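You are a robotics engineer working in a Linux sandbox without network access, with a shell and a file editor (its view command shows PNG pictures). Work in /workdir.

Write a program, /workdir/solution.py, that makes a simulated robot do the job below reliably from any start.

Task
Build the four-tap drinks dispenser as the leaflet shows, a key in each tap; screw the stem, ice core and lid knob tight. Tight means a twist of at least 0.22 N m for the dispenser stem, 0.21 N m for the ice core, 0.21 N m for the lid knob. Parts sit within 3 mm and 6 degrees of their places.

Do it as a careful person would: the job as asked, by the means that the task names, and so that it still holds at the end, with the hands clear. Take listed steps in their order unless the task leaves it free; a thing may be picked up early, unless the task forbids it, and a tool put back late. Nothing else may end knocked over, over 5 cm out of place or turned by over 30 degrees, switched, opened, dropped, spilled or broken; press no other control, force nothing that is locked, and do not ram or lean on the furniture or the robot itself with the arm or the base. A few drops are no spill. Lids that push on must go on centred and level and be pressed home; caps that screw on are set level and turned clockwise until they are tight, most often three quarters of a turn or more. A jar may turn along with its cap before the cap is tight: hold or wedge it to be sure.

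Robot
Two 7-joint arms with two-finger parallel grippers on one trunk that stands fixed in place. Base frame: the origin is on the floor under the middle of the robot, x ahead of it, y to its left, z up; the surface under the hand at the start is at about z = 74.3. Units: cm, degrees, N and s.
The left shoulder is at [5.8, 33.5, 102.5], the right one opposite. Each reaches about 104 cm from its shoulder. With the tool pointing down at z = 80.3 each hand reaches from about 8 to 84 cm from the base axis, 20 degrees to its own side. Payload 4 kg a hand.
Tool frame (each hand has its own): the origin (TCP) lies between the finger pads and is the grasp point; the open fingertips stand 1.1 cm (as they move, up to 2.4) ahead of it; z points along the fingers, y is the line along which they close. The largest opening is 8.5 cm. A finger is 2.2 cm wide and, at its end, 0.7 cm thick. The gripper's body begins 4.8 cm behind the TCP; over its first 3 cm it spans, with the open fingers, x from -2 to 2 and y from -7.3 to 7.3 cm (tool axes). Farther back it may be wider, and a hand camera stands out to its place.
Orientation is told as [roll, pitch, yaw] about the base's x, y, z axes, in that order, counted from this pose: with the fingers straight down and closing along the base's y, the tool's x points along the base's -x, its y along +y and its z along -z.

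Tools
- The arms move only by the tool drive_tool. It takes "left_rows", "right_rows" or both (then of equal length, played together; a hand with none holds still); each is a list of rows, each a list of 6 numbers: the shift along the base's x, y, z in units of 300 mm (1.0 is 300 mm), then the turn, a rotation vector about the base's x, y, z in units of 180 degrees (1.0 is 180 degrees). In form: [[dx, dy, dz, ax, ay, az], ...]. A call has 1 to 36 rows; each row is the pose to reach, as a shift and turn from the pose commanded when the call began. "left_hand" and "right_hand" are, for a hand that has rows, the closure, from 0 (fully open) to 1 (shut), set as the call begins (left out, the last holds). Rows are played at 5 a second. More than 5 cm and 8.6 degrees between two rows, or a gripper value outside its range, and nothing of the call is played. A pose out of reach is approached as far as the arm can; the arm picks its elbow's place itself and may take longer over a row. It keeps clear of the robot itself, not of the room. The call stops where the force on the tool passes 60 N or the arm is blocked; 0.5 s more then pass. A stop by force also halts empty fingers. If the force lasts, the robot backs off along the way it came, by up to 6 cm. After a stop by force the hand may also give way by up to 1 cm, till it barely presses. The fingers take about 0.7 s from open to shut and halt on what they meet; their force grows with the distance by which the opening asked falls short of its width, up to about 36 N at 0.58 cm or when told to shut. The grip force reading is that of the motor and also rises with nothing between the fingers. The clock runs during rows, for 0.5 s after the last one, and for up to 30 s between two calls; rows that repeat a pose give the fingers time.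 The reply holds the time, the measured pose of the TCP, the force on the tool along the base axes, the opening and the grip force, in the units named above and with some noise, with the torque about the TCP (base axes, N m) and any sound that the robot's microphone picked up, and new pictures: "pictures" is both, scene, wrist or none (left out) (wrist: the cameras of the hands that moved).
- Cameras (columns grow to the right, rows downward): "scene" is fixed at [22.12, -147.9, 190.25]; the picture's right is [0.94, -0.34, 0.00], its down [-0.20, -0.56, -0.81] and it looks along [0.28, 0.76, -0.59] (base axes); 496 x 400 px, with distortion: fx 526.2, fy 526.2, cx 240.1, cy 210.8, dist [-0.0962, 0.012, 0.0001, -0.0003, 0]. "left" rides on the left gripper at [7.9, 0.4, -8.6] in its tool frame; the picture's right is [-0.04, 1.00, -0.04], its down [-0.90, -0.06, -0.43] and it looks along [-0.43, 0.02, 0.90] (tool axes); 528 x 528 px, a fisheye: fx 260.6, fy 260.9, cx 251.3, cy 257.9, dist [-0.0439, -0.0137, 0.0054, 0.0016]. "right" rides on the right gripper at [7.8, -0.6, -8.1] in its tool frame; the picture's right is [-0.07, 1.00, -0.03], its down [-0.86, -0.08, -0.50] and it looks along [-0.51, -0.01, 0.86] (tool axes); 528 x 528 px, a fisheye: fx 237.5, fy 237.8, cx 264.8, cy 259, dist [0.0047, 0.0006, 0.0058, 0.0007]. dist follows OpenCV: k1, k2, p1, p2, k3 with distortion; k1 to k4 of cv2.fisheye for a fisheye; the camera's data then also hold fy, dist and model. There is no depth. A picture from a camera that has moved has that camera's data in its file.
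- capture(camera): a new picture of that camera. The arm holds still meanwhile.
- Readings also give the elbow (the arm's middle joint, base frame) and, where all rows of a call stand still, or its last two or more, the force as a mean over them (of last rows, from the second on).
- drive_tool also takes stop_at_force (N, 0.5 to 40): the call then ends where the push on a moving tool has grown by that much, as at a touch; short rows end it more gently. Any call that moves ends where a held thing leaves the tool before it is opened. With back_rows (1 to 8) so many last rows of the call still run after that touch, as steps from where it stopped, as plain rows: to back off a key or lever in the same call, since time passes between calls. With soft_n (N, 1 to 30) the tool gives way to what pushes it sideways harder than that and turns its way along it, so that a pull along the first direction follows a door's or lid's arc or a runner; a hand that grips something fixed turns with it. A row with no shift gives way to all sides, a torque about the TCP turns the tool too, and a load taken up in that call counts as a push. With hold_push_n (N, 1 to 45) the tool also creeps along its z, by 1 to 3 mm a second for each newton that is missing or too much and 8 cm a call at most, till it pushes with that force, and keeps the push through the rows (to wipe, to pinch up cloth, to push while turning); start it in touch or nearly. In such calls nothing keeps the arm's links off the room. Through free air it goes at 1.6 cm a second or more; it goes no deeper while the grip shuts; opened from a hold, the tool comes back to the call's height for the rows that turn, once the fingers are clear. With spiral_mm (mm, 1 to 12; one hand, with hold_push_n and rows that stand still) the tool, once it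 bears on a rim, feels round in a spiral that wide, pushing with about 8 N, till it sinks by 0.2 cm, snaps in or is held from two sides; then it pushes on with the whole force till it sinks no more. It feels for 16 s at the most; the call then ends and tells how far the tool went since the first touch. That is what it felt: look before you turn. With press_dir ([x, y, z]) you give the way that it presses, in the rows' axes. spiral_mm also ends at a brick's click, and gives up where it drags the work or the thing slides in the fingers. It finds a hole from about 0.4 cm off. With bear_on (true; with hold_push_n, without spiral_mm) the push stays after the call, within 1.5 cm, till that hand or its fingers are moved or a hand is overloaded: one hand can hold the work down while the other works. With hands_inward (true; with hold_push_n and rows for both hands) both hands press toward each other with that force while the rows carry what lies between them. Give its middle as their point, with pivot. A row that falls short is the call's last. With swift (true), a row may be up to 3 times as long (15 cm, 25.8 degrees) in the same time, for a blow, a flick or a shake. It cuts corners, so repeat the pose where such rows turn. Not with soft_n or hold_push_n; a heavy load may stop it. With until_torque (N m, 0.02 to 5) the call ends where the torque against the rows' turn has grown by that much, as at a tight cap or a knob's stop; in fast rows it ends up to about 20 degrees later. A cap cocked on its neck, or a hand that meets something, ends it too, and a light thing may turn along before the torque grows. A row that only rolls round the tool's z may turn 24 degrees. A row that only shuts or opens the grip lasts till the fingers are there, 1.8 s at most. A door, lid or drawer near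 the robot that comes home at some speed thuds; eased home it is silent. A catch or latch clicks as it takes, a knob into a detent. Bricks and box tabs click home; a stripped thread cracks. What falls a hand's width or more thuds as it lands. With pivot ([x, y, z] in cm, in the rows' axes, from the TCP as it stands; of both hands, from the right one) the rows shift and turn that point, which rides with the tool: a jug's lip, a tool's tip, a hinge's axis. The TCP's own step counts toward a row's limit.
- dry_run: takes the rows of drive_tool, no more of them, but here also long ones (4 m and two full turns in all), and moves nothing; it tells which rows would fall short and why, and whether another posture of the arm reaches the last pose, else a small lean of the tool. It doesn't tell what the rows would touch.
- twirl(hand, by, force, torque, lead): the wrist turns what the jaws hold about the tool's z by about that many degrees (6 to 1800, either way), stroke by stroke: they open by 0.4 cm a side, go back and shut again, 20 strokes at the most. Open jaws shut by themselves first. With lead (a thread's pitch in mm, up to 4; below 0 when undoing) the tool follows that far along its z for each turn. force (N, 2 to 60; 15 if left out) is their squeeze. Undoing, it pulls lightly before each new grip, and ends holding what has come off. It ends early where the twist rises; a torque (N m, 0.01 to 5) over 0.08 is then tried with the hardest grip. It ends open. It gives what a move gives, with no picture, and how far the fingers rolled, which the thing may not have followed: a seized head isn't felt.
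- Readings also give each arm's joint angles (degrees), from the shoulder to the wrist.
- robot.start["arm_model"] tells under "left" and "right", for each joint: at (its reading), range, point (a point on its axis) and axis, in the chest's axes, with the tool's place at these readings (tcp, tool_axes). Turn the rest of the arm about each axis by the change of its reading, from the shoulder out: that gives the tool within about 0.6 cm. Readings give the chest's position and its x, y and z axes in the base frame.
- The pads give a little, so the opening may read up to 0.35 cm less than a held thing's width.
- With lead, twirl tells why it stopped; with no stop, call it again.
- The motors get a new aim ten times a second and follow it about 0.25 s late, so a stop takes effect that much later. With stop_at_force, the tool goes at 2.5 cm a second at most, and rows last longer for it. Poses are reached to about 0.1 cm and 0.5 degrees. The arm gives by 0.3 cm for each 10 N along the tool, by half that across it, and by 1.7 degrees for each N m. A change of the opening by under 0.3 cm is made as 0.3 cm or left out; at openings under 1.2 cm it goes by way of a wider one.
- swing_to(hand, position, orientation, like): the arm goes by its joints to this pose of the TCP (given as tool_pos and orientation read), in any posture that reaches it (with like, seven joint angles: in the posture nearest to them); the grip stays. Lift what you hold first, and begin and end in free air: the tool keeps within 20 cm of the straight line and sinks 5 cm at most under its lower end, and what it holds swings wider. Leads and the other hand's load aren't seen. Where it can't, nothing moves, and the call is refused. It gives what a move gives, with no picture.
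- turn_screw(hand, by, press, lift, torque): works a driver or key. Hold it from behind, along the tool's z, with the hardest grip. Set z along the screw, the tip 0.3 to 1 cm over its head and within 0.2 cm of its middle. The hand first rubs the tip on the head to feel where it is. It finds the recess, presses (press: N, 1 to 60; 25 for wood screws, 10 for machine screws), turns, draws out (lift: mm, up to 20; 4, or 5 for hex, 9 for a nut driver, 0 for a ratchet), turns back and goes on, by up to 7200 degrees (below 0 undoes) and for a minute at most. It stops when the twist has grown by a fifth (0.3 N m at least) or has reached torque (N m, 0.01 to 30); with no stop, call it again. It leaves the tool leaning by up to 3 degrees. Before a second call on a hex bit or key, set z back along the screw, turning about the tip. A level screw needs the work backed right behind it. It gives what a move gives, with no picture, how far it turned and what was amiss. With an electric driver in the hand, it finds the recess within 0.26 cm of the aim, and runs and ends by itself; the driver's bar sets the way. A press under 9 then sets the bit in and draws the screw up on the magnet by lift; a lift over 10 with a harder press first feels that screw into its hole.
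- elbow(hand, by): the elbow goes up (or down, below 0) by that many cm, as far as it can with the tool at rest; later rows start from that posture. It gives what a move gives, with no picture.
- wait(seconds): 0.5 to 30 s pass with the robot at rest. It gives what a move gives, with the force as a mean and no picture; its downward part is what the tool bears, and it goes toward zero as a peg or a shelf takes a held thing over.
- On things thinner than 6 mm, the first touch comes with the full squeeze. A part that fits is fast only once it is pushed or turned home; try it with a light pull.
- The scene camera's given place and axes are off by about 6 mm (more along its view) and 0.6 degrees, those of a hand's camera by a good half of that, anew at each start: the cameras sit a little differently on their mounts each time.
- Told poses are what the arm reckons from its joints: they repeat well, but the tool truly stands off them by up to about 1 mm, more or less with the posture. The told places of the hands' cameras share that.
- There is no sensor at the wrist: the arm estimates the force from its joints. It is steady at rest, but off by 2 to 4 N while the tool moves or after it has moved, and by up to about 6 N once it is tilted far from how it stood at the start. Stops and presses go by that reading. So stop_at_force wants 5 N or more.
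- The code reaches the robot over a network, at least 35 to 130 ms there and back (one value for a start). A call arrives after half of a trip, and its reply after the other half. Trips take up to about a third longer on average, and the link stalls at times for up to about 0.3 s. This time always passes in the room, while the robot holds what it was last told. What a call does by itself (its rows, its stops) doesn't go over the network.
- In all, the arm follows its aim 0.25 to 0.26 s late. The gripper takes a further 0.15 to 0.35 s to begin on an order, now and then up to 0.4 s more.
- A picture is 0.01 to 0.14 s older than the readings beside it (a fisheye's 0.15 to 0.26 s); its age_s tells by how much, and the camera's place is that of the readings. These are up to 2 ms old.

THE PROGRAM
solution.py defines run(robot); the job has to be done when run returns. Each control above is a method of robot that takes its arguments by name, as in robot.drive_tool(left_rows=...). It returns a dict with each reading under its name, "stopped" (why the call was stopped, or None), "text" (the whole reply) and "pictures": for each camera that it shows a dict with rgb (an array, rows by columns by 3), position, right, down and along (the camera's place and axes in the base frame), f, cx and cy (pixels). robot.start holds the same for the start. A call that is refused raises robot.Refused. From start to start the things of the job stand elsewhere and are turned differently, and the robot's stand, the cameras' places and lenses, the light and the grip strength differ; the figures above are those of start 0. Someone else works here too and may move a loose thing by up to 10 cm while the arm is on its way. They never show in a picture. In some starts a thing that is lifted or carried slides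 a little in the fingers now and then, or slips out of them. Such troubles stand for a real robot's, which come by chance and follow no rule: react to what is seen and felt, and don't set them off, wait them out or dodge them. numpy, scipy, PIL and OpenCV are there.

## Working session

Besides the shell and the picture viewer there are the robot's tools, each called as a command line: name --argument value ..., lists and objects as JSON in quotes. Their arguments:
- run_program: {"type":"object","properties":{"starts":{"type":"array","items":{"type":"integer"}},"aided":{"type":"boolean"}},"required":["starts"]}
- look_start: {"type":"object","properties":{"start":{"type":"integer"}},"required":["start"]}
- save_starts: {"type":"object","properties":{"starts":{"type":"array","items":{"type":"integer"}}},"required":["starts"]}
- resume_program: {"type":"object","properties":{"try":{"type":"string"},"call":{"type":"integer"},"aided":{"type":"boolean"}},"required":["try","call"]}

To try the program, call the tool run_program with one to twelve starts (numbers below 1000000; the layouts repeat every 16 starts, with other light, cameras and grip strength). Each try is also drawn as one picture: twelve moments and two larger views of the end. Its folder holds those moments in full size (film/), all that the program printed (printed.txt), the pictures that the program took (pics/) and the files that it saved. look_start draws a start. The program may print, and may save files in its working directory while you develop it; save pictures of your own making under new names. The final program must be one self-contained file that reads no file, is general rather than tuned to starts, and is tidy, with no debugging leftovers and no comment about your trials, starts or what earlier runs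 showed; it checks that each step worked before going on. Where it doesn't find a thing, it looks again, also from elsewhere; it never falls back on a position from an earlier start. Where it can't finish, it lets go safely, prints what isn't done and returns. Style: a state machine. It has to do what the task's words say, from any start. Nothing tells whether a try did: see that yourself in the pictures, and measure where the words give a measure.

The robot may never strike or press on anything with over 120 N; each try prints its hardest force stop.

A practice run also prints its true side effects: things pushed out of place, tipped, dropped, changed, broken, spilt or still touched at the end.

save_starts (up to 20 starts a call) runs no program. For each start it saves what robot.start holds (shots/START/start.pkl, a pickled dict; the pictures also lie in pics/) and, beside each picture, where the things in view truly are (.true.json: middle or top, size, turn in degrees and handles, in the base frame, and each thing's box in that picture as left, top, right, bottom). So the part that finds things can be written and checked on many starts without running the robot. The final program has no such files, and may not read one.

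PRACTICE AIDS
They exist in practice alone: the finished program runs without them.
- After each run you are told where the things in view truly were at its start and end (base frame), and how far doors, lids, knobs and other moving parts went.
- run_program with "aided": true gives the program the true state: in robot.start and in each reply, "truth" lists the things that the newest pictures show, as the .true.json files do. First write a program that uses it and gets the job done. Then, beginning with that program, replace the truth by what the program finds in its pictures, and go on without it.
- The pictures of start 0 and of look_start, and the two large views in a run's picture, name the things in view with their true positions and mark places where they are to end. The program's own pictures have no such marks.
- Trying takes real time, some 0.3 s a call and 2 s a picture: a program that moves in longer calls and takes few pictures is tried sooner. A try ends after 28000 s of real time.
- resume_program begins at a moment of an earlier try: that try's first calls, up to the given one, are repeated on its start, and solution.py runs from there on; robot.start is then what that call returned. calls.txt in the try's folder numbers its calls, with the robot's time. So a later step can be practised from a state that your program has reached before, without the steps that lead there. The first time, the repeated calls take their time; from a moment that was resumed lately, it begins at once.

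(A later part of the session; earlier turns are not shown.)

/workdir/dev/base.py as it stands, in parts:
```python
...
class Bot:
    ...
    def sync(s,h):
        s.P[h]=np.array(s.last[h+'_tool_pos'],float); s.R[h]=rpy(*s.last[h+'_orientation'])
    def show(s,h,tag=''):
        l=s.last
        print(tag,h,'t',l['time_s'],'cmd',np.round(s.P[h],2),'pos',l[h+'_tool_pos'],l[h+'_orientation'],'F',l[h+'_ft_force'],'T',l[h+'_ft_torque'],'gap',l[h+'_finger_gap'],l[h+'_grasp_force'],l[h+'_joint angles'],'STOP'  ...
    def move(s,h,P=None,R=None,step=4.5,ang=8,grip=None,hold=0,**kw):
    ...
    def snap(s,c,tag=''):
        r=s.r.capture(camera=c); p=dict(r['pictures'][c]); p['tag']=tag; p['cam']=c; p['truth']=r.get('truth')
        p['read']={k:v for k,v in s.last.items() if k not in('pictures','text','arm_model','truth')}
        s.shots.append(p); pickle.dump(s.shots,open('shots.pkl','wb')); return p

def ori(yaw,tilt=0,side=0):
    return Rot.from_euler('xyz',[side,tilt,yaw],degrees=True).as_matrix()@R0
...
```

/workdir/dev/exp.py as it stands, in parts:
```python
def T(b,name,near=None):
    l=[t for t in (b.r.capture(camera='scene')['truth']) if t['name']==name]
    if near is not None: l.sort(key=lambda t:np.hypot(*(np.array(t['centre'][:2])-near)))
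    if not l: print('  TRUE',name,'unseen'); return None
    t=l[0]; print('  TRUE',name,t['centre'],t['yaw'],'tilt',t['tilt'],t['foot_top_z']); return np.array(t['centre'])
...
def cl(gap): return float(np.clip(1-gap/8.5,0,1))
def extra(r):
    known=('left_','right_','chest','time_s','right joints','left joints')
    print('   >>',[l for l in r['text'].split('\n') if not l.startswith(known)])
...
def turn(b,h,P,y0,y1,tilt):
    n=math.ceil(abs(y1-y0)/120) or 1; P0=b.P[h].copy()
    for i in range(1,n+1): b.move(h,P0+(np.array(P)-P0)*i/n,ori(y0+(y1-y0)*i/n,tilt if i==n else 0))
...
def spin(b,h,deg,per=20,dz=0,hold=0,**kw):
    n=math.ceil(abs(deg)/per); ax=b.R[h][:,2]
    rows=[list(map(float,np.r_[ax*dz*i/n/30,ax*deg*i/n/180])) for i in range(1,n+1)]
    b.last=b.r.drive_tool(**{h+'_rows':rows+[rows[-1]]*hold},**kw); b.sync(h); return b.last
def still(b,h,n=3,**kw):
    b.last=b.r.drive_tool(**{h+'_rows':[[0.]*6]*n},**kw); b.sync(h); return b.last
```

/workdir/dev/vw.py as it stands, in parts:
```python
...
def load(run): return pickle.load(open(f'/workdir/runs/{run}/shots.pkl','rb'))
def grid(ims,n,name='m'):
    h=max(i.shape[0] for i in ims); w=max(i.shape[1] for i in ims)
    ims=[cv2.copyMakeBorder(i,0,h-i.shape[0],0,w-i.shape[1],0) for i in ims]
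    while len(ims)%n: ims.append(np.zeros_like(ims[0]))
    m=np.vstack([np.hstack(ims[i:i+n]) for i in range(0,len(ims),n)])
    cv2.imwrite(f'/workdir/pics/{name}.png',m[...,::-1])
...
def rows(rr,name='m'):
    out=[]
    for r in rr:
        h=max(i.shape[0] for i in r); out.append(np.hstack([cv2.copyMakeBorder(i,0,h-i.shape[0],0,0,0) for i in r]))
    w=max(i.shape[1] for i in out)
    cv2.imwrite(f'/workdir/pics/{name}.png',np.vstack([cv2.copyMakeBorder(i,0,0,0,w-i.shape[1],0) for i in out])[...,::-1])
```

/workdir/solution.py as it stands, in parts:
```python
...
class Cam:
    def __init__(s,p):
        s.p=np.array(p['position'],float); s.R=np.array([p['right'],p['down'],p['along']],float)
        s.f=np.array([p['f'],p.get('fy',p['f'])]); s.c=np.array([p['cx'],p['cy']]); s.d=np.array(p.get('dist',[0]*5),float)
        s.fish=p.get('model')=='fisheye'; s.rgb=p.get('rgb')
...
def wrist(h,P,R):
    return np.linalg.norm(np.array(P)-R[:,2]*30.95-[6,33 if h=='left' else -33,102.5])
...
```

resume_program --try "006_start0" --call 86 --aided true

```text
start 0: the program ran to its end; ended at 148 s after 23 calls; force stops 0; side effects: dd stem is still touched; picture: runs/008_start0/film.png
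truly, at the start (base frame, cm): dispenser foot middle [71.3, -7.8, 77.0], turned -114.0 degrees; drip pan middle [75.3, -27.5, 75.1], turned -90.0 degrees; drip grid middle [73.2, 10.8, 75.4], turned -111.0 degrees; tap ring middle [68.2, 26.7, 76.1], turned -47.0 degrees; tap key middle [55.8, -26.0, 76.5], turned -32.0 degrees; tap key middle [56.0, -30.2, 76.5], turned -13.0 degrees; tap key middle [56.1, -34.5, 76.5], turned -8.0 degrees; tap key middle [56.2, -38.8, 76.5], turned -117.0 degrees; rubber seal middle [58.3, -7.2, 75.7], turned 108.0 degrees; glass globe middle [85.3, 32.3, 78.3], turned -62.0 degrees; strainer ring middle [67.7, -49.6, 75.1], turned -69.0 degrees; dispenser lid middle [80.6, -48.7, 76.2], turned -85.0 degrees; dispenser stem middle [55.2, 10.4, 80.1], turned -95.0 degrees; ice core middle [62.8, -38.5, 80.3], turned -95.0 degrees; lid knob middle [61.7, -29.6, 75.8], turned -93.0 degrees; key block middle [56.0, -32.4, 75.2], turned -88.0 degrees
truly, at the end (base frame, cm): dispenser foot middle [69.3, -21.8, 77.0], turned -113.0 degrees; drip pan middle [69.3, -21.7, 76.6], turned -91.0 degrees; drip grid middle [69.3, -21.8, 77.3], turned -113.0 degrees; tap ring middle [68.2, 26.7, 76.1], turned -47.0 degrees; tap key middle [55.8, -26.0, 76.5], turned -32.0 degrees; tap key middle [56.0, -30.2, 76.5], turned -13.0 degrees; tap key middle [56.1, -34.5, 76.5], turned -8.0 degrees; tap key middle [56.2, -38.8, 76.5], turned -117.0 degrees; rubber seal middle [58.3, -7.2, 75.7], turned 108.0 degrees; glass globe middle [85.3, 32.3, 78.3], turned -62.0 degrees; strainer ring middle [67.7, -49.6, 75.1], turned -69.0 degrees; dispenser lid middle [80.6, -48.7, 76.2], turned -85.0 degrees; dispenser stem middle [69.3, -21.8,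 84.4], turned 3.0 degrees; ice core middle [62.8, -38.5, 80.3], turned -95.0 degrees; lid knob middle [61.7, -29.6, 75.8], turned -93.0 degrees; key block middle [56.0, -32.4, 75.2], turned -88.0 degrees
  TRUE dispenser stem [55.2, 10.4, 80.1] -95.0 tilt 0 [74.3, 85.8]
grip r t 114.2 [55.16, 10.41, 81.85] [0.1, 0.1, 20.1] F [-0.18, -0.31, -0.84] T [0.25, 0.24, -0.16] gap 3.39 35.6 q [ 25  68 -53  50  49  79 137] 
lift r t 117.0 [55.17, 10.4, 88.8] [0.1, 0.1, 20.1] F [0.11, -0.64, -2.39] T [0.33, 0.13, -0.08] gap 3.39 35.7 q [ 26  64 -54  44  47  86 140] 
  TRUE dispenser stem [55.2, 10.4, 87.0] -95.0 tilt 0 [81.3, 92.8]
  TRUE dispenser stem [69.3, -21.8, 87.1] -115.0 tilt 0 [81.3, 92.9]
 r t 123.0 [69.27, -21.83, 88.87] [0.3, 0.1, 0.0] F [-0.89, -0.37, -4.05] T [0.1, 0.08, 0.0] gap 3.39 35.1 q [ -7  62 -54  49  46  84 149] 
stopped r t 126.8 [69.27, -21.81, 86.29] [0.1, 0.1, 0.0] F [-0.2, 1.2, -2.6] T [-0.08, 0.09, -0.05] gap 3.39 35.9 q [ -7  64 -53  52  46  82 148] stopped in row 15 (right hand): the force on the tool changed by as much as was asked; the commanded pose now lies on the row's line, as far along as the tool got
  TRUE dispenser stem [69.3, -21.8, 84.5] -115.0 tilt 0 [78.8, 90.3]
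   >> ['the right tool went since the first touch: [-0.01, 0.0, 0.0]', 'stopped in row 5 (right hand): it sank and bears again, or is held from two sides; the commanded pose is now the measured one']
spiral r t 138.3 [69.26, -21.8, 86.29] [0.2, 0.1, 0.4] F [-0.13, 0.56, 5.11] T [-0.05, 0.15, -0.03] gap 3.39 35.3 q [ -7  64 -52  52  45  81 149] stopped in row 5 (right hand): it sank and bears again, or is held from two sides; the commanded pose is now the measured one
  TRUE dispenser stem [69.3, -21.8, 84.5] -114.0 tilt 0 [78.8, 90.3]
   >> []
turn r t 141.7 [69.27, -21.8, 86.25] [0.0, 0.2, -89.9] F [-3.5, 0.71, 3.56] T [0.04, -0.3, -0.19] gap 3.39 35.4 q [ -3  59 -34  52  30  76  65] 
  TRUE dispenser stem [69.3, -21.8, 84.5] 155.0 tilt 0 [78.7, 90.2]
   >> ['stopped in row 7 (right hand): the torque grew by the amount asked; the commanded pose is now the measured one']
turn r t 144.9 [69.28, -21.79, 86.21] [0.0, 0.2, -152.5] F [-0.1, -2.1, -2.0] T [0.36, 0.03, 0.05] gap 3.39 35.7 q [  2  56 -21  53  18  73   8] stopped in row 7 (right hand): the torque grew by the amount asked; the commanded pose is now the measured one
  TRUE dispenser stem [69.3, -21.8, 84.5] 93.0 tilt 0 [78.7, 90.2]
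   >> []
turn r t 148.3 [69.28, -21.78, 86.18] [0.0, 0.1, 118.0] F [-2.12, 1.15, 2.33] T [-0.2, 0.25, -0.07] gap 3.39 35.3 q [ 10  55   0  53   0  72 -72] 
  TRUE dispenser stem [69.3, -21.8, 84.4] 3.0 tilt 0 [78.7, 90.2]
```

```bash
cd /workdir && tail -1 runs/008_start0/calls.txt; cat dev/base.py dev/exp.py > solution.py && cat >> solution.py <<'E'
def yaws(b,*names):
    tr=b.r.capture(camera='scene')['truth']
    return [(t['name'][-4:],t['yaw'],t['foot_top_z'][0]) for t in tr if t['name'].split()[-1] in names]
def run(robot):
    b=Bot(robot); h='right'
    for k in range(4):
        b.last=r=robot.twirl(hand=h,by=360,force=30,torque=.3,lead=1.5); b.sync(h); extra(r); b.show(h,'twirl'); print(yaws(b,'stem','grid','pan','foot'))
        if 'twist' in r['text'] and 'no ' not in r['text']: break
    print({k:v for k,v in r.items() if not k.startswith(('left','right_','chest','text','truth'))})
    b.move(h,grip=1,hold=5); b.show(h,'grip')
    for k in range(14):
        r=spin(b,h,1.5 if k<6 else 4,1,hold=3); print(r[h+'_orientation'][2],r[h+'_ft_torque'][2],r.get('sound',''),yaws(b,'stem','grid') if k%2 else '')
E
```

```text
109 148.4 s capture
```

resume_program --try "008_start0" --call 109 --aided true

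```text
start 0: the program ran to its end; ended at 253 s after 26 calls; force stops 0; side effects: dd stem is still touched; picture: runs/009_start0/film.png
truly, at the start (base frame, cm): dispenser foot middle [71.3, -7.8, 77.0], turned -114.0 degrees; drip pan middle [75.3, -27.5, 75.1], turned -90.0 degrees; drip grid middle [73.2, 10.8, 75.4], turned -111.0 degrees; tap ring middle [68.2, 26.7, 76.1], turned -47.0 degrees; tap key middle [55.8, -26.0, 76.5], turned -32.0 degrees; tap key middle [56.0, -30.2, 76.5], turned -13.0 degrees; tap key middle [56.1, -34.5, 76.5], turned -8.0 degrees; tap key middle [56.2, -38.8, 76.5], turned -117.0 degrees; rubber seal middle [58.3, -7.2, 75.7], turned 108.0 degrees; glass globe middle [85.3, 32.3, 78.3], turned -62.0 degrees; strainer ring middle [67.7, -49.6, 75.1], turned -69.0 degrees; dispenser lid middle [80.6, -48.7, 76.2], turned -85.0 degrees; dispenser stem middle [55.2, 10.4, 80.1], turned -95.0 degrees; ice core middle [62.8, -38.5, 80.3], turned -95.0 degrees; lid knob middle [61.7, -29.6, 75.8], turned -93.0 degrees; key block middle [56.0, -32.4, 75.2], turned -88.0 degrees
truly, at the end (base frame, cm): dispenser foot middle [69.3, -21.8, 77.0], turned -119.0 degrees; drip pan middle [69.4, -21.7, 76.6], turned -97.0 degrees; drip grid middle [69.3, -21.8, 77.2], turned -119.0 degrees; tap ring middle [68.2, 26.7, 76.1], turned -47.0 degrees; tap key middle [55.8, -26.0, 76.5], turned -32.0 degrees; tap key middle [56.0, -30.2, 76.5], turned -13.0 degrees; tap key middle [56.1, -34.5, 76.5], turned -8.0 degrees; tap key middle [56.2, -38.8, 76.5], turned -117.0 degrees; rubber seal middle [58.3, -7.2, 75.7], turned 108.0 degrees; glass globe middle [85.3, 32.3, 78.3], turned -62.0 degrees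; strainer ring middle [67.7, -49.6, 75.1], turned -69.0 degrees; dispenser lid middle [80.6, -48.7, 76.2], turned -85.0 degrees; dispenser stem middle [69.3, -21.8, 84.2], turned 38.0 degrees; ice core middle [62.8, -38.5, 80.3], turned -95.0 degrees; lid knob middle [61.7, -29.6, 75.8], turned -93.0 degrees; key block middle [56.0, -32.4, 75.2], turned -88.0 degrees
   >> ['fingers rolled: 360.0', 'strokes: 4']
twirl r t 182.2 [69.26, -21.79, 86.06] [-0.2, 0.1, 118.0] F [-0.85, -0.85, -0.96] T [0.25, 0.06, 0.03] gap 5.07 0.0 q [ 13  54   8  54  -7  72 -68] 
[('foot', -113.0, 74.3), (' pan', -91.0, 75.8), ('grid', -113.0, 76.1), ('stem', 3.0, 78.5)]
   >> ['fingers rolled: 307.0', 'strokes: 5', 'stopped: the twist at the wrist rose to the torque asked for']
twirl r t 224.1 [69.26, -21.84, 86.03] [-0.2, 0.5, -133.8] F [-0.21, 1.45, 0.63] T [-0.13, 0.09, -0.03] gap 5.07 0.1 q [  4  55 -13  54  11  72  31] the twist at the wrist rose to the torque asked for
[('foot', -113.0, 74.3), (' pan', -91.0, 75.8), ('grid', -113.0, 76.1), ('stem', 49.0, 78.4)]
{'stopped': 'the twist at the wrist rose to the torque asked for', 'time_s': 224.1, 'fingers rolled': 307.0, 'strokes': 5, 'pictures': {}}
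grip r t 226.9 [69.25, -21.83, 86.04] [-0.2, 0.5, -133.8] F [0.02, 1.18, 0.75] T [-0.03, 0.06, -0.05] gap 3.39 35.9 q [  4  55 -13  54  11  72  31] 
-134.5 0.33  
-135.9 0.45  [('grid', -113.0, 76.1), ('stem', 49.0, 78.4)]
-137.6 0.2  
-139.1 0.37  [('grid', -113.0, 76.1), ('stem', 49.0, 78.4)]
-140.6 0.49  
-141.7 0.54  [('grid', -113.0, 76.1), ('stem', 49.0, 78.4)]
-145.6 0.61  
-149.5 0.59  [('grid', -114.0, 76.1), ('stem', 45.0, 78.4)]
-153.7 0.46  
-157.7 0.53  [('grid', -119.0, 76.1), ('stem', 39.0, 78.4)]
-161.6 0.51  
-165.6 0.45  [('grid', -119.0, 76.1), ('stem', 38.0, 78.4)]
-170.1 0.42  
-173.8 0.46  [('grid', -119.0, 76.1), ('stem', 38.0, 78.4)]
```

```bash
cd /workdir
tail -1 runs/009_start0/calls.txt; cat >> dev/exp.py <<'E'
def yaws(b,*names):
    tr=b.r.capture(camera='scene')['truth']
    return [(t['name'][-4:],t['yaw'],t['foot_top_z'][0]) for t in tr if t['name'].split()[-1] in names]
def TT(b,name,near=None,tag=None):
    l=[t for t in b.last['truth'] if t['name']==name]
    if near is not None: l.sort(key=lambda t:np.linalg.norm(np.array(t['centre'])-near))
    if not l: print('unseen',name); return None
    t=l[0]
    if tag: print('  ',tag,name,t['centre'],t['yaw'],'tilt',t['tilt'],t['foot_top_z'])
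    return t
def pp(b,h,name,off,R,R2,goal,zc,zend,pre,grip=1,near=None,F=6,push=0):
    for k in range(3):
        b.last=b.r.capture(camera='scene') if 'truth' not in b.last else b.last
        c=np.array(TT(b,name,near)['centre']); P=np.array([c[0],c[1],74.3])+off-R[:,2]*1.8
        if k: b.move(h,grip=cl(pre),hold=4)
        b.move(h,[*b.P[h][:2],max(zc,b.P[h][2])]); b.move(h,[*P[:2],zc],R,grip=0); b.move(h,P+5*Z,hold=3); b.snap(h,name+' pre')
        c=np.array(TT(b,name,near)['centre']); P=np.array([c[0],c[1],74.3])+off-R[:,2]*1.8
        b.move(h,P+5*Z,grip=cl(pre),hold=3); b.move(h,P,step=2,hold=3)
        b.move(h,grip=grip,hold=5); print(name,'gap',b.last[h+'_finger_gap'],b.last[h+'_grasp_force'])
        if b.move(h,[*P[:2],zc],step=1.5,hold=3)['stopped']: continue
        b.snap(h,name+' held'); t=TT(b,name,b.P[h],'held'); c=np.array(t['centre']); break
    else: raise SystemExit
    Q=np.array([*goal,0])-R2@R.T@(c-b.P[h]); Q[2]=zc
    if b.move(h,Q,R2,step=3,hold=3)['stopped']: raise SystemExit
    t=TT(b,name,b.P[h]); c=np.array(t['centre']); b.move(h,b.P[h]+[*(goal-c[:2]),0],hold=3); b.snap(h,name+' over')
    dz=t['foot_top_z'][0]-74.3-zend
    b.move(h,b.P[h]-dz*Z,step=.4,stop_at_force=F); TT(b,name,b.P[h],'down')
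    if push: r=still(b,h,12,hold_push_n=push); extra(r); TT(b,name,b.P[h],'pushed')
    b.snap(h,name+' down')
    b.move(h,grip=cl(pre),hold=5); extra(b.last); b.sync(h); b.move(h,[*b.P[h][:2],zc],hold=3); b.snap(h,name+' after'); TT(b,name,b.P[h],'after')
def quiet(s,h,tag=''):
    l=s.last; print(tag,h[0],l[h+'_tool_pos'],'F',l.get(h+'_mean force',l[h+'_ft_force']),(l['stopped'] or '')[28:60])
E
cat dev/base.py dev/exp.py > solution.py && cat >> solution.py <<'E'
def run(robot):
    b=Bot(robot); h='right'; Bot.show=quiet
    b.move(h,grip=0,hold=4); b.sync(h); b.move(h,b.P[h]+10*Z); b.move(h,[45,-45,100])
    site=np.array([69.3,-21.8])
    h='left'; turn(b,h,[60,25,100],0,178,36)
    pp(b,h,'tap ring',[0,0,2.5],ori(178,36),ori(140,36),site,95,8,7)
    b.move(h,[55,30,100],ori(178,36))
    t=TT(b,'tap ring'); h='right'
    for k,near in enumerate([[55.8,-26,76],[56,-30.2,76]]):
        ky=TT(b,'tap key',near)['yaw']; a=t['yaw']+90*k; y2=(a+90)%180-180
        g=np.array(t['centre'][:2])+6.85*np.array([math.cos(math.radians(a)),math.sin(math.radians(a))])
        pp(b,h,'tap key',[0,0,3.2],ori(ky),ori(y2),g,96,10,3,near=near,push=15)
    pp(b,h,'rubber seal',[0,0,1.0],ori(-85),ori(-85),site,95,12,6.5,grip=cl(4.3),push=8)
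    b.move(h,[45,-45,100])
    h='left'
    pp(b,h,'glass globe',[0,4.6,6.8],ori(180,40),ori(140,40),site,101,13,2.5)
    b.move(h,[55,30,104],ori(178,36))
E
```

```text
135 252.7 s capture
```

resume_program --try "009_start0" --call 135 --aided true

```text
start 0: the program ran to its end; ended at 426 s after 96 calls; force stops 0; side effects: none; picture: runs/010_start0/film.png
truly, at the start (base frame, cm): dispenser foot middle [71.3, -7.8, 77.0], turned -114.0 degrees; drip pan middle [75.3, -27.5, 75.1], turned -90.0 degrees; drip grid middle [73.2, 10.8, 75.4], turned -111.0 degrees; tap ring middle [68.2, 26.7, 76.1], turned -47.0 degrees; tap key middle [55.8, -26.0, 76.5], turned -32.0 degrees; tap key middle [56.0, -30.2, 76.5], turned -13.0 degrees; tap key middle [56.1, -34.5, 76.5], turned -8.0 degrees; tap key middle [56.2, -38.8, 76.5], turned -117.0 degrees; rubber seal middle [58.3, -7.2, 75.7], turned 108.0 degrees; glass globe middle [85.3, 32.3, 78.3], turned -62.0 degrees; strainer ring middle [67.7, -49.6, 75.1], turned -69.0 degrees; dispenser lid middle [80.6, -48.7, 76.2], turned -85.0 degrees; dispenser stem middle [55.2, 10.4, 80.1], turned -95.0 degrees; ice core middle [62.8, -38.5, 80.3], turned -95.0 degrees; lid knob middle [61.7, -29.6, 75.8], turned -93.0 degrees; key block middle [56.0, -32.4, 75.2], turned -88.0 degrees
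truly, at the end (base frame, cm): drip pan middle [69.4, -21.7, 76.6], turned -97.0 degrees; drip grid middle [69.3, -21.8, 77.2], turned -119.0 degrees; tap ring middle [69.2, -21.8, 85.7], turned -81.0 degrees; tap key middle [70.3, -28.5, 87.6], turned -173.0 degrees; tap key middle [81.1, -28.7, 75.4], turned -84.0 degrees; tap key middle [56.1, -34.5, 76.5], turned -8.0 degrees; tap key middle [56.2, -38.8, 76.5], turned -117.0 degrees; rubber seal middle [69.3, -21.8, 87.8], turned 109.0 degrees; glass globe middle [69.4, -21.9, 92.1], turned -110.0 degrees; strainer ring middle [67.7, -49.6, 75.1], turned -69.0 degrees; dispenser lid middle [80.6, -48.7, 76.2], turned -85.0 degrees; dispenser stem middle [69.3, -21.8, 84.1], turned 38.0 degrees; ice core middle [62.8, -38.5, 80.3], turned -95.0 degrees; lid knob middle [61.7, -29.6, 75.8], turned -93.0 degrees; key block middle [56.0, -32.4, 75.2], turned -88.0 degrees
tap ring gap 4.8 35.9
   held tap ring [68.2, 26.7, 92.8] -47.0 tilt 0 [91.0, 94.6]
stopped l [68.56, -21.14, 90.78] F [2.9, -0.1, -1.1] ): the force on the tool changed
   down tap ring [69.4, -21.8, 88.6] -86.0 tilt 0 [86.7, 90.4]
   >> []
   after tap ring [69.3, -21.8, 85.7] -85.0 tilt 0 [83.9, 87.5]
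tap key gap 0.75 36.0
   held tap key [55.9, -26.0, 93.2] -32.0 tilt 0 [91.4, 95.0]
stopped r [69.97, -28.67, 90.21] F [0.4, 1.3, 0.1] d): the force on the tool change
   down tap key [70.0, -28.7, 87.4] -175.0 tilt 0 [85.5, 89.2]
   >> []
   pushed tap key [70.1, -28.6, 87.3] -175.0 tilt 1 [85.5, 89.1]
   >> []
SHORT r [69.89, -28.6, 94.78] F [0.43, -0.21, -0.41] 
   after tap key [70.2, -28.5, 87.6] -174.0 tilt 0 [85.8, 89.4]
tap key gap 0.75 36.0
   held tap key [55.9, -30.2, 93.2] -13.0 tilt 1 [91.4, 95.0]
SHORT r [74.57, -21.95, 95.87] F [0.9, 0.9, -2.0] 
SHORT r [74.64, -21.9, 95.84] F [0.4, 0.4, -2.1] 
stopped r [74.66, -21.83, 91.28] F [1.4, -0.2, -0.1] d): the force on the tool change
   down tap key [74.7, -21.8, 88.5] -80.0 tilt 0 [86.7, 90.3]
   >> []
   pushed tap key [74.7, -21.7, 88.5] -79.0 tilt 1 [86.6, 90.3]
   >> []
SHORT r [74.71, -21.92, 94.61] F [0.37, 1.64, -0.41] 
   after tap key [70.3, -28.5, 87.6] -173.0 tilt 0 [85.8, 89.4]
rubber seal gap 4.44 3.6
   held rubber seal [58.3, -7.3, 93.6] 108.0 tilt 0 [93.3, 93.8]
stopped r [69.28, -21.69, 89.71] F [-1.7, -0.1, -1.2] d): the force on the tool change
   down rubber seal [69.3, -21.8, 88.3] 108.0 tilt 0 [88.0, 88.5]
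   >> []
   pushed rubber seal [69.3, -21.8, 88.2] 108.0 tilt 0 [88.0, 88.5]
   >> []
SHORT r [69.28, -21.68, 94.23] F [-0.08, -0.32, -1.5] 
   after rubber seal [69.3, -21.8, 87.8] 109.0 tilt 0 [87.5, 88.0]
glass globe gap 0.69 35.9
   held glass globe [84.7, 32.4, 96.8] -70.0 tilt 1 [92.6, 101.0]
stopped l [71.85, -17.9, 96.3] F [4.6, 1.4, -0.5] ): the force on the tool changed
   down glass globe [69.4, -21.8, 92.1] -110.0 tilt 2 [87.9, 96.3]
   >> []
   after glass globe [69.4, -21.9, 92.1] -110.0 tilt 0 [88.0, 96.1]
```

```bash
cd /workdir; head -20 runs/010_start0/printed.txt; tail -1 runs/010_start0/calls.txt
```

```text
tap ring gap 4.8 35.9
   held tap ring [68.2, 26.7, 92.8] -47.0 tilt 0 [91.0, 94.6]
stopped l [68.56, -21.14, 90.78] F [2.9, -0.1, -1.1] ): the force on the tool changed
   down tap ring [69.4, -21.8, 88.6] -86.0 tilt 0 [86.7, 90.4]
   >> []
   after tap ring [69.3, -21.8, 85.7] -85.0 tilt 0 [83.9, 87.5]
tap key gap 0.75 36.0
   held tap key [55.9, -26.0, 93.2] -32.0 tilt 0 [91.4, 95.0]
stopped r [69.97, -28.67, 90.21] F [0.4, 1.3, 0.1] d): the force on the tool change
   down tap key [70.0, -28.7, 87.4] -175.0 tilt 0 [85.5, 89.2]
   >> []
   pushed tap key [70.1, -28.6, 87.3] -175.0 tilt 1 [85.5, 89.1]
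   >> []
SHORT r [69.89, -28.6, 94.78] F [0.43, -0.21, -0.41] 
   after tap key [70.2, -28.5, 87.6] -174.0 tilt 0 [85.8, 89.4]
tap key gap 0.75 36.0
   held tap key [55.9, -30.2, 93.2] -13.0 tilt 1 [91.4, 95.0]
SHORT r [74.57, -21.95, 95.87] F [0.9, 0.9, -2.0] 
SHORT r [74.64, -21.9, 95.84] F [0.4, 0.4, -2.1] 
stopped r [74.66, -21.83, 91.28] F [1.4, -0.2, -0.1] d): the force on the tool change
231 426.1 s drive_tool
```

```bash
cd /workdir
cat dev/base.py dev/exp.py > solution.py && cat >> solution.py <<'E'
def run(robot):
    b=Bot(robot); h='right'; Bot.show=quiet
    site=np.array([69.3,-21.8])
    def pick(name,z,R,pre,zc):
        b.last=robot.capture(camera='scene'); c=np.array(TT(b,name)['centre']); P=np.array([c[0],c[1],74.3+z])-R[:,2]*1.8
        b.move(h,[*P[:2],zc],R,grip=0); b.move(h,P+5*Z,hold=3); b.snap(h,name+' pre')
        c=np.array(TT(b,name)['centre']); P=np.array([c[0],c[1],74.3+z])-R[:,2]*1.8
        b.move(h,P+5*Z,grip=cl(pre),hold=3); b.move(h,P,step=2,hold=3)
        b.move(h,grip=1,hold=5); print(name,'gap',b.last[h+'_finger_gap'],b.last[h+'_grasp_force'])
        if b.move(h,[*P[:2],90],step=2)['stopped']: raise SystemExit
    def over(name,zb):
        t=TT(b,name); dz=74.3+zb-t['foot_top_z'][0]
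        if b.move(h,[60,-36,b.P[h][2]+dz])['stopped']: raise SystemExit
        for back in (2.5,0,0):
            c=np.array(TT(b,name)['centre'])
            b.move(h,b.P[h]+[*(site-c[:2]-[back,0]),-1.5 if name=='ice core' and not back else 0],hold=3)
        b.snap(h,name+' over'); TT(b,name,None,'over')
    def leave(name,pre,up):
        b.move(h,grip=cl(pre),hold=5); extra(b.last); b.sync(h); b.move(h,b.P[h]+up*Z); b.move(h,b.P[h]+[-4,0,1],hold=3); b.snap(h,name+' after'); TT(b,name,None,'after'); b.move(h,[56,-40,104])
    def screw(name):
        for k in range(2):
            r=spin(b,h,130,20,hold_push_n=5); TT(b,name,None,'turn')
        b.last=r=robot.twirl(hand=h,by=1300,force=30,torque=.3,lead=1.5); b.sync(h); extra(r); TT(b,name,None,'twirl')
        b.move(h,grip=1,hold=5); o=[]
        for k in range(8):
            r=spin(b,h,2 if k<4 else 4,2,hold=2); o.append((r[h+'_orientation'][2],r[h+'_ft_torque'][2],TT(b,name)['yaw'],TT(b,'drip grid')['yaw']))
            if 'sound' in r['text']: extra(r)
        print(o)
    n='ice core'; pick(n,6.2,ori(0),6,92); over(n,22.5)
    b.move(h,b.P[h]-6*Z,step=.4,stop_at_force=6); TT(b,n,None,'down'); screw(n); leave(n,5,6.8)
    n='strainer ring'; pick(n,1.2,ori(-90),6,96); over(n,26.6)
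    b.move(h,b.P[h]-12*Z,step=.4,stop_at_force=6); TT(b,n,None,'down'); b.snap(h,'strainer down'); b.move(h,b.P[h]+.5*Z); leave(n,4.8,9)
    n='dispenser lid'; pick(n,3.2,ori(-180,30),5,100); over(n,26.6)
    b.move(h,b.P[h]-8*Z,step=.4,stop_at_force=6); TT(b,n,None,'down'); leave(n,5,4)
    b.move(h,None,ori(-90))
    n='lid knob'; b.move(h,[50,-36,90],ori(-140,35)); b.move(h,[52,-37.7,81],grip=cl(5)); b.move(h,np.array([61.7,-29.6,79])-b.R[h][:,2]*1.8,hold=3,stop_at_force=6); b.snap(h,'knob pre')
E
```

```text
(no output)
```

resume_program --try "010_start0" --call 231 --aided true

```text
start 0: the program ran to its end; ended at 619 s after 76 calls; force stops 0; side effects: none; picture: runs/011_start0/film.png
truly, at the start (base frame, cm): dispenser foot middle [71.3, -7.8, 77.0], turned -114.0 degrees; drip pan middle [75.3, -27.5, 75.1], turned -90.0 degrees; drip grid middle [73.2, 10.8, 75.4], turned -111.0 degrees; tap ring middle [68.2, 26.7, 76.1], turned -47.0 degrees; tap key middle [55.8, -26.0, 76.5], turned -32.0 degrees; tap key middle [56.0, -30.2, 76.5], turned -13.0 degrees; tap key middle [56.1, -34.5, 76.5], turned -8.0 degrees; tap key middle [56.2, -38.8, 76.5], turned -117.0 degrees; rubber seal middle [58.3, -7.2, 75.7], turned 108.0 degrees; glass globe middle [85.3, 32.3, 78.3], turned -62.0 degrees; strainer ring middle [67.7, -49.6, 75.1], turned -69.0 degrees; dispenser lid middle [80.6, -48.7, 76.2], turned -85.0 degrees; dispenser stem middle [55.2, 10.4, 80.1], turned -95.0 degrees; ice core middle [62.8, -38.5, 80.3], turned -95.0 degrees; lid knob middle [61.7, -29.6, 75.8], turned -93.0 degrees; key block middle [56.0, -32.4, 75.2], turned -88.0 degrees
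truly, at the end (base frame, cm): drip pan middle [69.4, -21.7, 76.6], turned -97.0 degrees; drip grid middle [69.3, -21.8, 77.2], turned -119.0 degrees; tap ring middle [69.3, -21.8, 85.7], turned -90.0 degrees; tap key middle [69.3, -28.6, 87.6], turned 111.0 degrees; tap key middle [82.2, -22.2, 75.1], turned 30.0 degrees; tap key middle [56.1, -34.5, 76.5], turned -8.0 degrees; tap key middle [56.2, -38.8, 76.5], turned -117.0 degrees; rubber seal middle [69.2, -21.8, 87.8], turned 100.0 degrees; glass globe middle [81.1, -39.7, 78.3], turned -164.0 degrees; strainer ring middle [69.3, -21.8, 88.8], turned -78.0 degrees; dispenser lid middle [69.4, -21.7, 97.3], turned -82.0 degrees; dispenser stem middle [69.3, -21.8, 84.1], turned 33.0 degrees; ice core middle [69.3, -21.8, 94.4], turned 73.0 degrees; lid knob middle [61.7, -29.6, 75.8], turned -93.0 degrees; key block middle [56.0, -32.4, 75.2], turned -88.0 degrees; seal rest middle [58.3, -7.3, 74.9], turned -85.0 degrees
ice core gap 3.03 35.6
   over ice core [69.3, -21.8, 99.8] -95.0 tilt 0 [93.8, 105.7]
stopped r [69.3, -21.81, 96.86] F [0.7, 1.1, -1.1] d): the force on the tool change
   down ice core [69.3, -21.8, 94.8] -95.0 tilt 0 [88.9, 100.8]
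   turn ice core [69.3, -21.8, 94.8] 135.0 tilt 0 [88.8, 100.7]
   turn ice core [69.3, -21.8, 94.7] 5.0 tilt 0 [88.7, 100.7]
   >> ['fingers rolled: 633.0', 'strokes: 6', 'stopped: the twist at the wrist rose to the torque asked for']
   twirl ice core [69.3, -21.8, 94.4] 77.0 tilt 0 [88.5, 100.4]
[(171.3, 0.14, 75.0, -119.0), (169.5, 0.45, 74.0, -119.0), (167.8, 0.42, 73.0, -119.0), (165.7, 0.37, 73.0, -119.0), (161.5, 0.38, 73.0, -119.0), (157.5, 0.27, 73.0, -119.0), (153.9, 0.32, 73.0, -119.0), (149.9, 0.31, 73.0, -119.0)]
   >> []
   after ice core [69.3, -21.8, 94.4] 73.0 tilt 0 [88.5, 100.4]
strainer ring gap 4.11 35.2
   over strainer ring [69.3, -21.8, 101.7] -72.0 tilt 0 [100.9, 102.4]
stopped r [69.29, -21.83, 95.57] F [0.0, -0.4, -0.2] d): the force on the tool change
   down strainer ring [69.3, -21.8, 93.2] -72.0 tilt 0 [92.5, 94.0]
   >> []
   after strainer ring [69.3, -21.8, 88.8] -78.0 tilt 0 [88.0, 89.5]
SHORT r [80.08, -49.59, 79.47] F [0.71, 1.43, 3.77] 
dispenser lid gap 2.64 35.6
SHORT r [79.92, -49.52, 89.61] F [-0.2, 0.5, -2.0] 
   over dispenser lid [69.4, -21.8, 102.8] -82.0 tilt 1 [100.9, 104.8]
stopped r [68.43, -21.75, 100.65] F [-0.1, 0.8, -0.1] d): the force on the tool change
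   down dispenser lid [69.4, -21.8, 97.3] -82.0 tilt 1 [95.4, 99.2]
   >> []
   after dispenser lid [69.4, -21.7, 97.3] -82.0 tilt 0 [95.5, 99.2]
```

```bash
cd /workdir; tail -1 runs/011_start0/calls.txt
```

```text
307 618.7 s capture
```

```bash
cd /workdir && python3 -c "
import sys; sys.path.insert(0,'dev')
from vw import *
S=load('011_start0')
for p in S: print(p['tag'],p['read']['time_s'],[(t['centre'],t['tilt']) for t in p['truth'] if t['name']=='glass globe'])
grid([cv2.resize(p['rgb'],(396,396),interpolation=cv2.INTER_AREA) for p in S[:10]],5)
"
```

```text
ice core pre 429.1 [([82.0, -40.0, 78.8], 5)]
ice core over 442.8 [([82.0, -40.0, 78.8], 5)]
ice core after 540.4 [([82.0, -40.0, 78.8], 5)]
strainer ring pre 547.9 [([82.0, -40.0, 78.8], 5)]
strainer ring over 563.0 [([82.0, -40.0, 78.8], 5)]
strainer down 568.5 [([82.0, -40.0, 78.8], 5)]
strainer ring after 575.0 [([82.0, -40.0, 78.8], 5)]
dispenser lid pre 581.7 [([82.0, -40.0, 78.8], 5)]
dispenser lid over 596.4 [([81.1, -39.7, 78.3], 0)]
dispenser lid after 604.8 [([81.1, -39.7, 78.3], 0)]
knob pre 618.6 [([81.1, -39.7, 78.3], 0)]
```

View /workdir/pics/m.png

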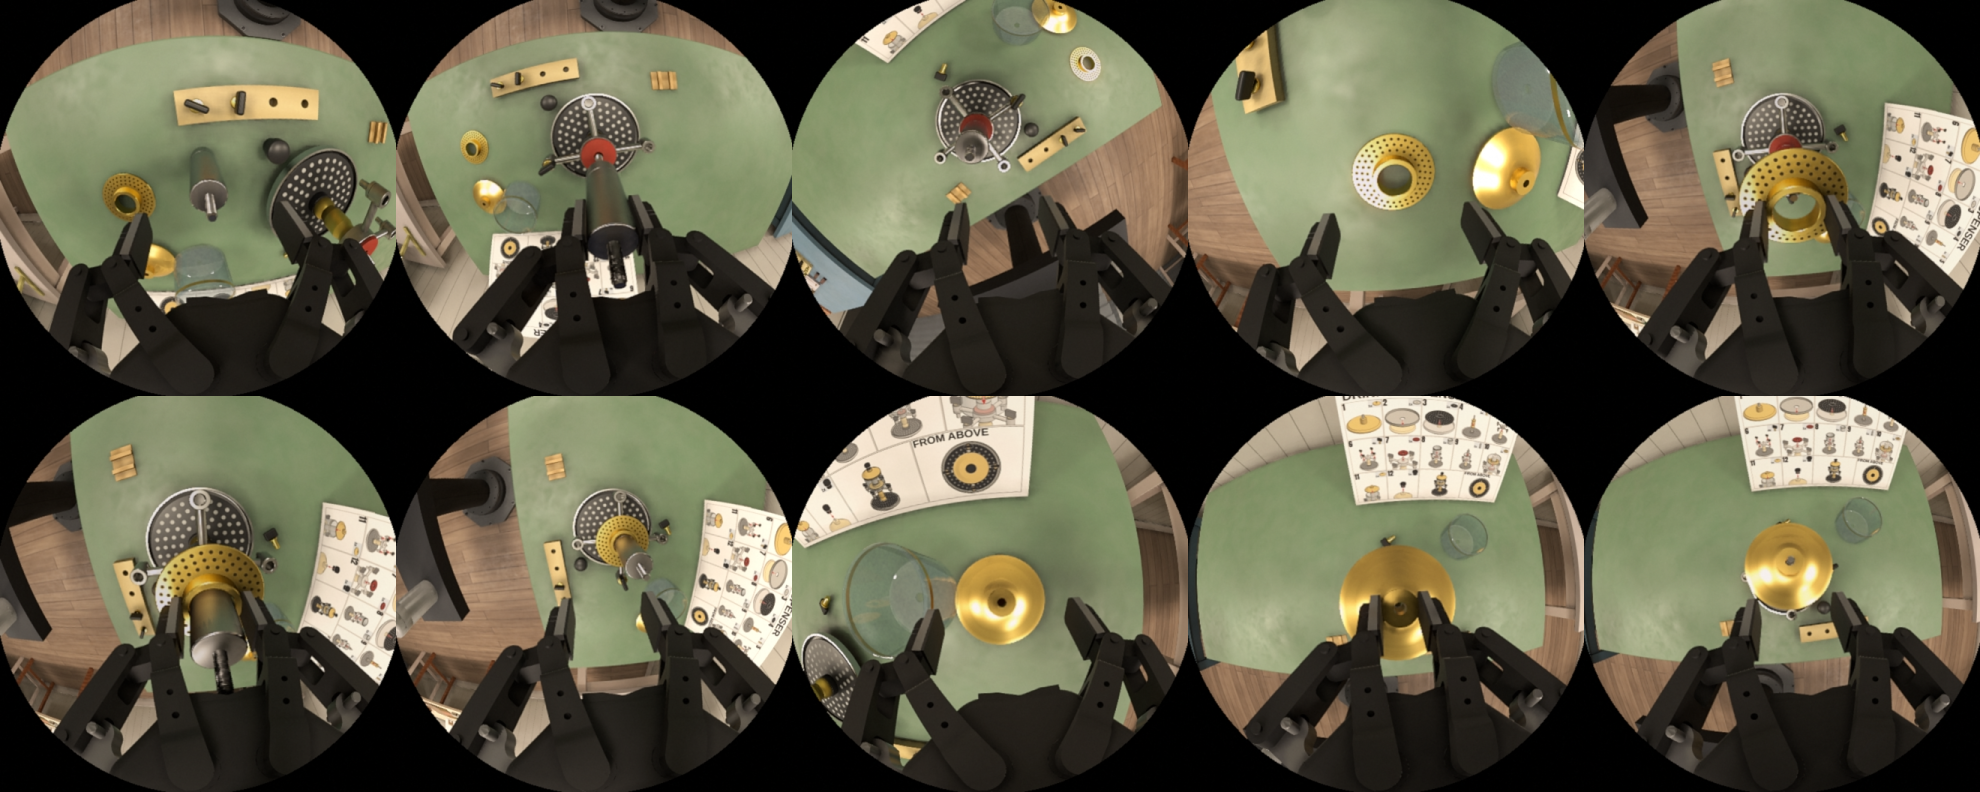

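```bash
cd /workdir
mkdir -p dev/src && cat > dev/src/10_geometry.py <<'E'
"""Builds the four-tap drinks dispenser in the leaflet's order.

The hand cameras find each part by fitting a model of its shape to the edges
in their pictures. A state machine takes every part through find, grasp, carry,
insert, screw, release and check. Lengths are in cm, angles in degrees, and
poses are 4 x 4 matrices in the base frame unless a name says otherwise.
"""
import math
from dataclasses import dataclass, field
from functools import lru_cache
from itertools import product

import cv2
import numpy as np
from scipy import ndimage
from scipy.optimize import least_squares
from scipy.spatial import cKDTree
from scipy.spatial.transform import Rotation

UP = np.array([0.0, 0.0, 1.0])
FINGERS_DOWN = np.diag([-1.0, 1.0, -1.0])


class Setback(Exception):
    """A step did not work and has to be tried anew."""


class Slipped(Setback):
    """The held part has left the fingers."""


# ---------------------------------------------------------------- geometry

def unit(v):
    return v / (np.linalg.norm(v, axis=-1, keepdims=True) + 1e-12)


def wrap(angle, period=360.0):
    return (angle + period / 2) % period - period / 2


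def heading(angle):
    return np.array([math.cos(math.radians(angle)), math.sin(math.radians(angle)), 0.0])


def bearing(v):
    return math.degrees(math.atan2(v[1], v[0]))


def turn(vector):
    return Rotation.from_rotvec(vector, degrees=True).as_matrix()


def turn_vector(matrix):
    return Rotation.from_matrix(matrix).as_rotvec(degrees=True)


def frame(position=(0, 0, 0), rotation=None):
    pose = np.eye(4)
    pose[:3, 3] = position
    if rotation is not None:
        pose[:3, :3] = rotation
    return pose


def place(pose, points):
    return np.asarray(points, float) @ pose[:3, :3].T + pose[:3, 3]


def shifted(pose, by):
    return frame(by) @ pose


def turned(pose, vector, about=None):
    """The pose turned by a rotation vector about a point, by default its origin."""
    about = pose[:3, 3] if about is None else about
    return frame(about, turn(vector)) @ frame(-about) @ pose


def lean(pose):
    """The angle between the pose's z axis and the vertical."""
    return math.degrees(math.acos(np.clip(pose[2, 2], -1, 1)))


def uprighted(pose):
    return turned(pose, unit(np.cross(pose[:3, 2], UP)) * lean(pose))


def apart(a, b):
    """The level distance between two poses."""
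    return float(np.linalg.norm(a[:2, 3] - b[:2, 3]))


def tool_axes(yaw, tilt=0.0):
    """Fingers down, tilted about the closing line so that the camera rises, then yawed."""
    return turn(UP * yaw) @ turn([0, tilt, 0]) @ FINGERS_DOWN


def sample(image, pixels):
    """Interpolated values of an image at an array of (column, row) places."""
    flat = np.asarray(pixels, np.float32).reshape(-1, 2)
    padded = np.resize(flat, (len(flat) // 512 + 1, 512, 2))
    values = cv2.remap(image, padded, None, cv2.INTER_LINEAR)
    return values.reshape(-1, *image.shape[2:])[:len(flat)].reshape(*pixels.shape[:-1], *image.shape[2:])


# ---------------------------------------------------------------- the gripper's shape

FULL_GAP = 8.5
WRIST_BACK = 31.0


def fingertip(gap):
    """How far the fingertips stand ahead of the TCP at this opening."""
    return math.sqrt(5.715 ** 2 - (gap / 2 - 0.52) ** 2) - 3.27


@lru_cache(maxsize=None)
def hand_balls(gap):
    """Balls (x, y, z, radius) in the tool frame that fill the hand and the wrist."""
    half, tip = gap / 2, fingertip(gap)
    finger = [(x, half + 0.37, tip - z, 0.42) for x in (-0.75, 0, 0.75) for z in np.linspace(0.35, 3.5, 6)]
    finger += [(0, half + 0.7, tip - z, 0.7) for z in (1.4, 2.3, 3.2)]
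    for (y0, z0), (y1, z1), xs in (((half + 0.8, tip - 4.5), (1.3, -7.7), (-1.25, 0, 1.25)),
                                   ((half + 2.2, tip - 4.8), (6.0, tip - 9.0), (-0.7, 0.7))):
        finger += [(x, y0 + (y1 - y0) * t, z0 + (z1 - z0) * t, 0.8) for x in xs for t in np.linspace(0, 1, 5)]
    finger += [(0, 0.9, -6.8, 2.1), (0, 3.2, -8.3, 2.0), (6.8, 3.0, -15.3, 2.2)]
    body = [(0, 0, -10.0, 3.2), (-4.2, 0, -10.0, 2.4), (6.8, 0, -15.3, 2.2), (8.2, 0, -9.9, 2.3)]
    body += [(0, 0, -z, 4.2) for z in (12.5, 16, 20, 24)] + [(0, 0, -28, 5.0), (0, 0, -WRIST_BACK, 6.0)]
    return np.array(finger + [(x, -y, z, r) for x, y, z, r in finger] + body)


E
cat > dev/src/20_camera.py <<'E'
# ---------------------------------------------------------------- pictures

class View:
    """A hand camera's picture, with the place that it was taken from."""

    def __init__(self, picture, side, tool, gap, mount):
        self.side, self.tool, self.gap = side, tool, round(gap, 1)
        self.mount = mount
        self.rgb = np.asarray(picture["rgb"], np.float32)
        self.told_eye = np.array(picture["position"], float)
        self.told_axes = np.array([picture["right"], picture["down"], picture["along"]], float)
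        self.focal = np.array([picture["f"], picture.get("fy", picture["f"])])
        self.centre = np.array([picture["cx"], picture["cy"]])
        self.lens = np.array(picture["dist"], float)
        self.size = np.array(self.rgb.shape[1::-1])
        self.smooth = cv2.GaussianBlur(self.rgb, (0, 0), 0.6)
        self.grain, self.directions = edge_directions(self.smooth)
        self.remount(mount)

    def remount(self, mount):
        """Correct the told camera place by a shift and a turn in its own axes."""
        self.eye = self.told_eye + mount[:3] @ self.told_axes
        self.axes = turn(mount[3:]) @ self.told_axes

    def _stretch(self, angle):
        a2, k = angle * angle, self.lens
        return 1 + a2 * (k[0] + a2 * (k[1] + a2 * (k[2] + a2 * k[3])))

    def project(self, points):
        q = (points - self.eye) @ self.axes.T
        radius = np.hypot(q[..., 0], q[..., 1]) + 1e-9
        angle = np.minimum(np.arctan2(radius, q[..., 2]), 1.4)
        return q[..., :2] * (angle * self._stretch(angle) / radius)[..., None] * self.focal + self.centre

    def rays(self, pixels):
        m = (pixels - self.centre) / self.focal
        angle = radius = np.linalg.norm(m, axis=-1, keepdims=True) + 1e-9
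        for _ in range(8):
            angle = radius / self._stretch(np.minimum(angle, 1.3))
        return np.concatenate([m * np.sin(angle) / radius, np.cos(angle)], -1) @ self.axes

    def sees(self, points, margin=0.08):
        """Which points lie in the picture and are not hidden by the hand."""
        pixels = self.project(points)
        inside = ((pixels > 4) & (pixels < self.size - 5)).all(-1)
        inside &= np.linalg.norm(pixels - self.centre, axis=-1) < 0.48 * self.size[0]
        balls = hand_balls(self.gap)
        balls = balls[(balls[:, 0] < 5) & (balls[:, 2] > -13)]
        centres = place(self.tool, balls[:, :3]) - self.eye
        reach = np.linalg.norm(points - self.eye, axis=-1, keepdims=True)
        along = (points - self.eye) / reach @ centres.T
        hit = ((centres ** 2).sum(1) - along ** 2 < (balls[:, 3] + margin) ** 2) & (along < reach) & (along > 0)
        return inside & ~hit.any(-1)

    def clear_mask(self):
        """An image that is 1 where the room shows and 0 on the hand and the lens's rim."""
        coarse = np.stack(np.meshgrid(*[np.arange(1.5, n, 4) for n in self.size]), -1)
        seen = self.sees(self.eye + 40 * self.rays(coarse), margin=0.6)
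        return cv2.resize(seen.astype(np.float32), tuple(self.size))


def edge_directions(image, grain=None):
    """The grain of an image and its edge directions, as doubled angles weighted from 0 to 1."""
    gx = cv2.Sobel(image, cv2.CV_32F, 1, 0, scale=0.125)
    gy = cv2.Sobel(image, cv2.CV_32F, 0, 1, scale=0.125)
    xx, xy, yy = (gx * gx).sum(2), (gx * gy).sum(2), (gy * gy).sum(2)
    if grain is None:
        grain = math.sqrt(np.percentile((xx + yy)[image.sum(2) > 150], 35))
    return grain, np.dstack([xx - yy, 2 * xy]) / (xx + yy + (2.0 * grain + 1.5) ** 2)[..., None]


def level_grid(low, high, step, z):
    """Points on a level plane, indexed by x and then y."""
    x, y = np.meshgrid(np.arange(low[0], high[0], step), np.arange(low[1], high[1], step), indexing="ij")
    return np.dstack([x, y, np.full_like(x, z)])


E
cat > /tmp/collect.py <<'E'
import pickle
def run(robot):
    last=robot.start; shots=[]
    def pose(h): return frame(last[h+'_tool_pos'],Rotation.from_euler('xyz',last[h+'_orientation'],degrees=True).as_matrix()@FINGERS_DOWN)
    state={h:np.r_[last[h+'_tool_pos'],0,0] for h in('left','right')}
    def go(tag,grip=1,**goals):
        nonlocal last
        n=max(max(math.ceil(np.linalg.norm(np.array(g[:3])-state[h][:3])/4.6),math.ceil(np.linalg.norm(np.array(g[3:])-state[h][3:])/8)) for h,g in goals.items())
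        a={}
        for h,g in goals.items():
            P=pose(h); rows=[]
            for i in list(range(1,n+1))+[n,n]:
                q=state[h]+(np.array(g)-state[h])*i/n
                rows.append([float(v) for v in np.r_[(q[:3]-P[:3,3])/30,turn_vector(tool_axes(*q[3:])@P[:3,:3].T)/180]])
            a[h+'_rows']=rows; a[h+'_hand']=grip; state[h]=np.array(g,float)
        last=robot.drive_tool(pictures='wrist',**a)
        for h in goals:
            print(tag,h[0],last['time_s'],round(float(np.linalg.norm(pose(h)[:3,3]-state[h][:3])),1),np.round(last[h+'_joint angles']).astype(int),last[h+'_grasp_force'],last['stopped'] or '',file=log)
            shots.append(dict(tag=tag,side=h,picture=dict(last['pictures'][h]),tool=pose(h),gap=last[h+'_finger_gap'],truth=last.get('truth')))
    log=open('log.txt','w')
    go('survey',left=[50,30,104,170,28],right=[50,-22,104,-170,28])
    go('survey',left=[76,30,103,180,30],right=[76,-26,103,-180,30])
    go('survey',left=[74,2,102,165,34],right=[74,-56,103,-190,30])
    go('survey',left=[50,2,104,165,28],right=[48,-54,104,-190,28])
    pickle.dump(shots,open('shots.pkl','wb')); log.close()
E
cat dev/src/10_geometry.py /tmp/collect.py > solution.py
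```

```text
(no output)
```

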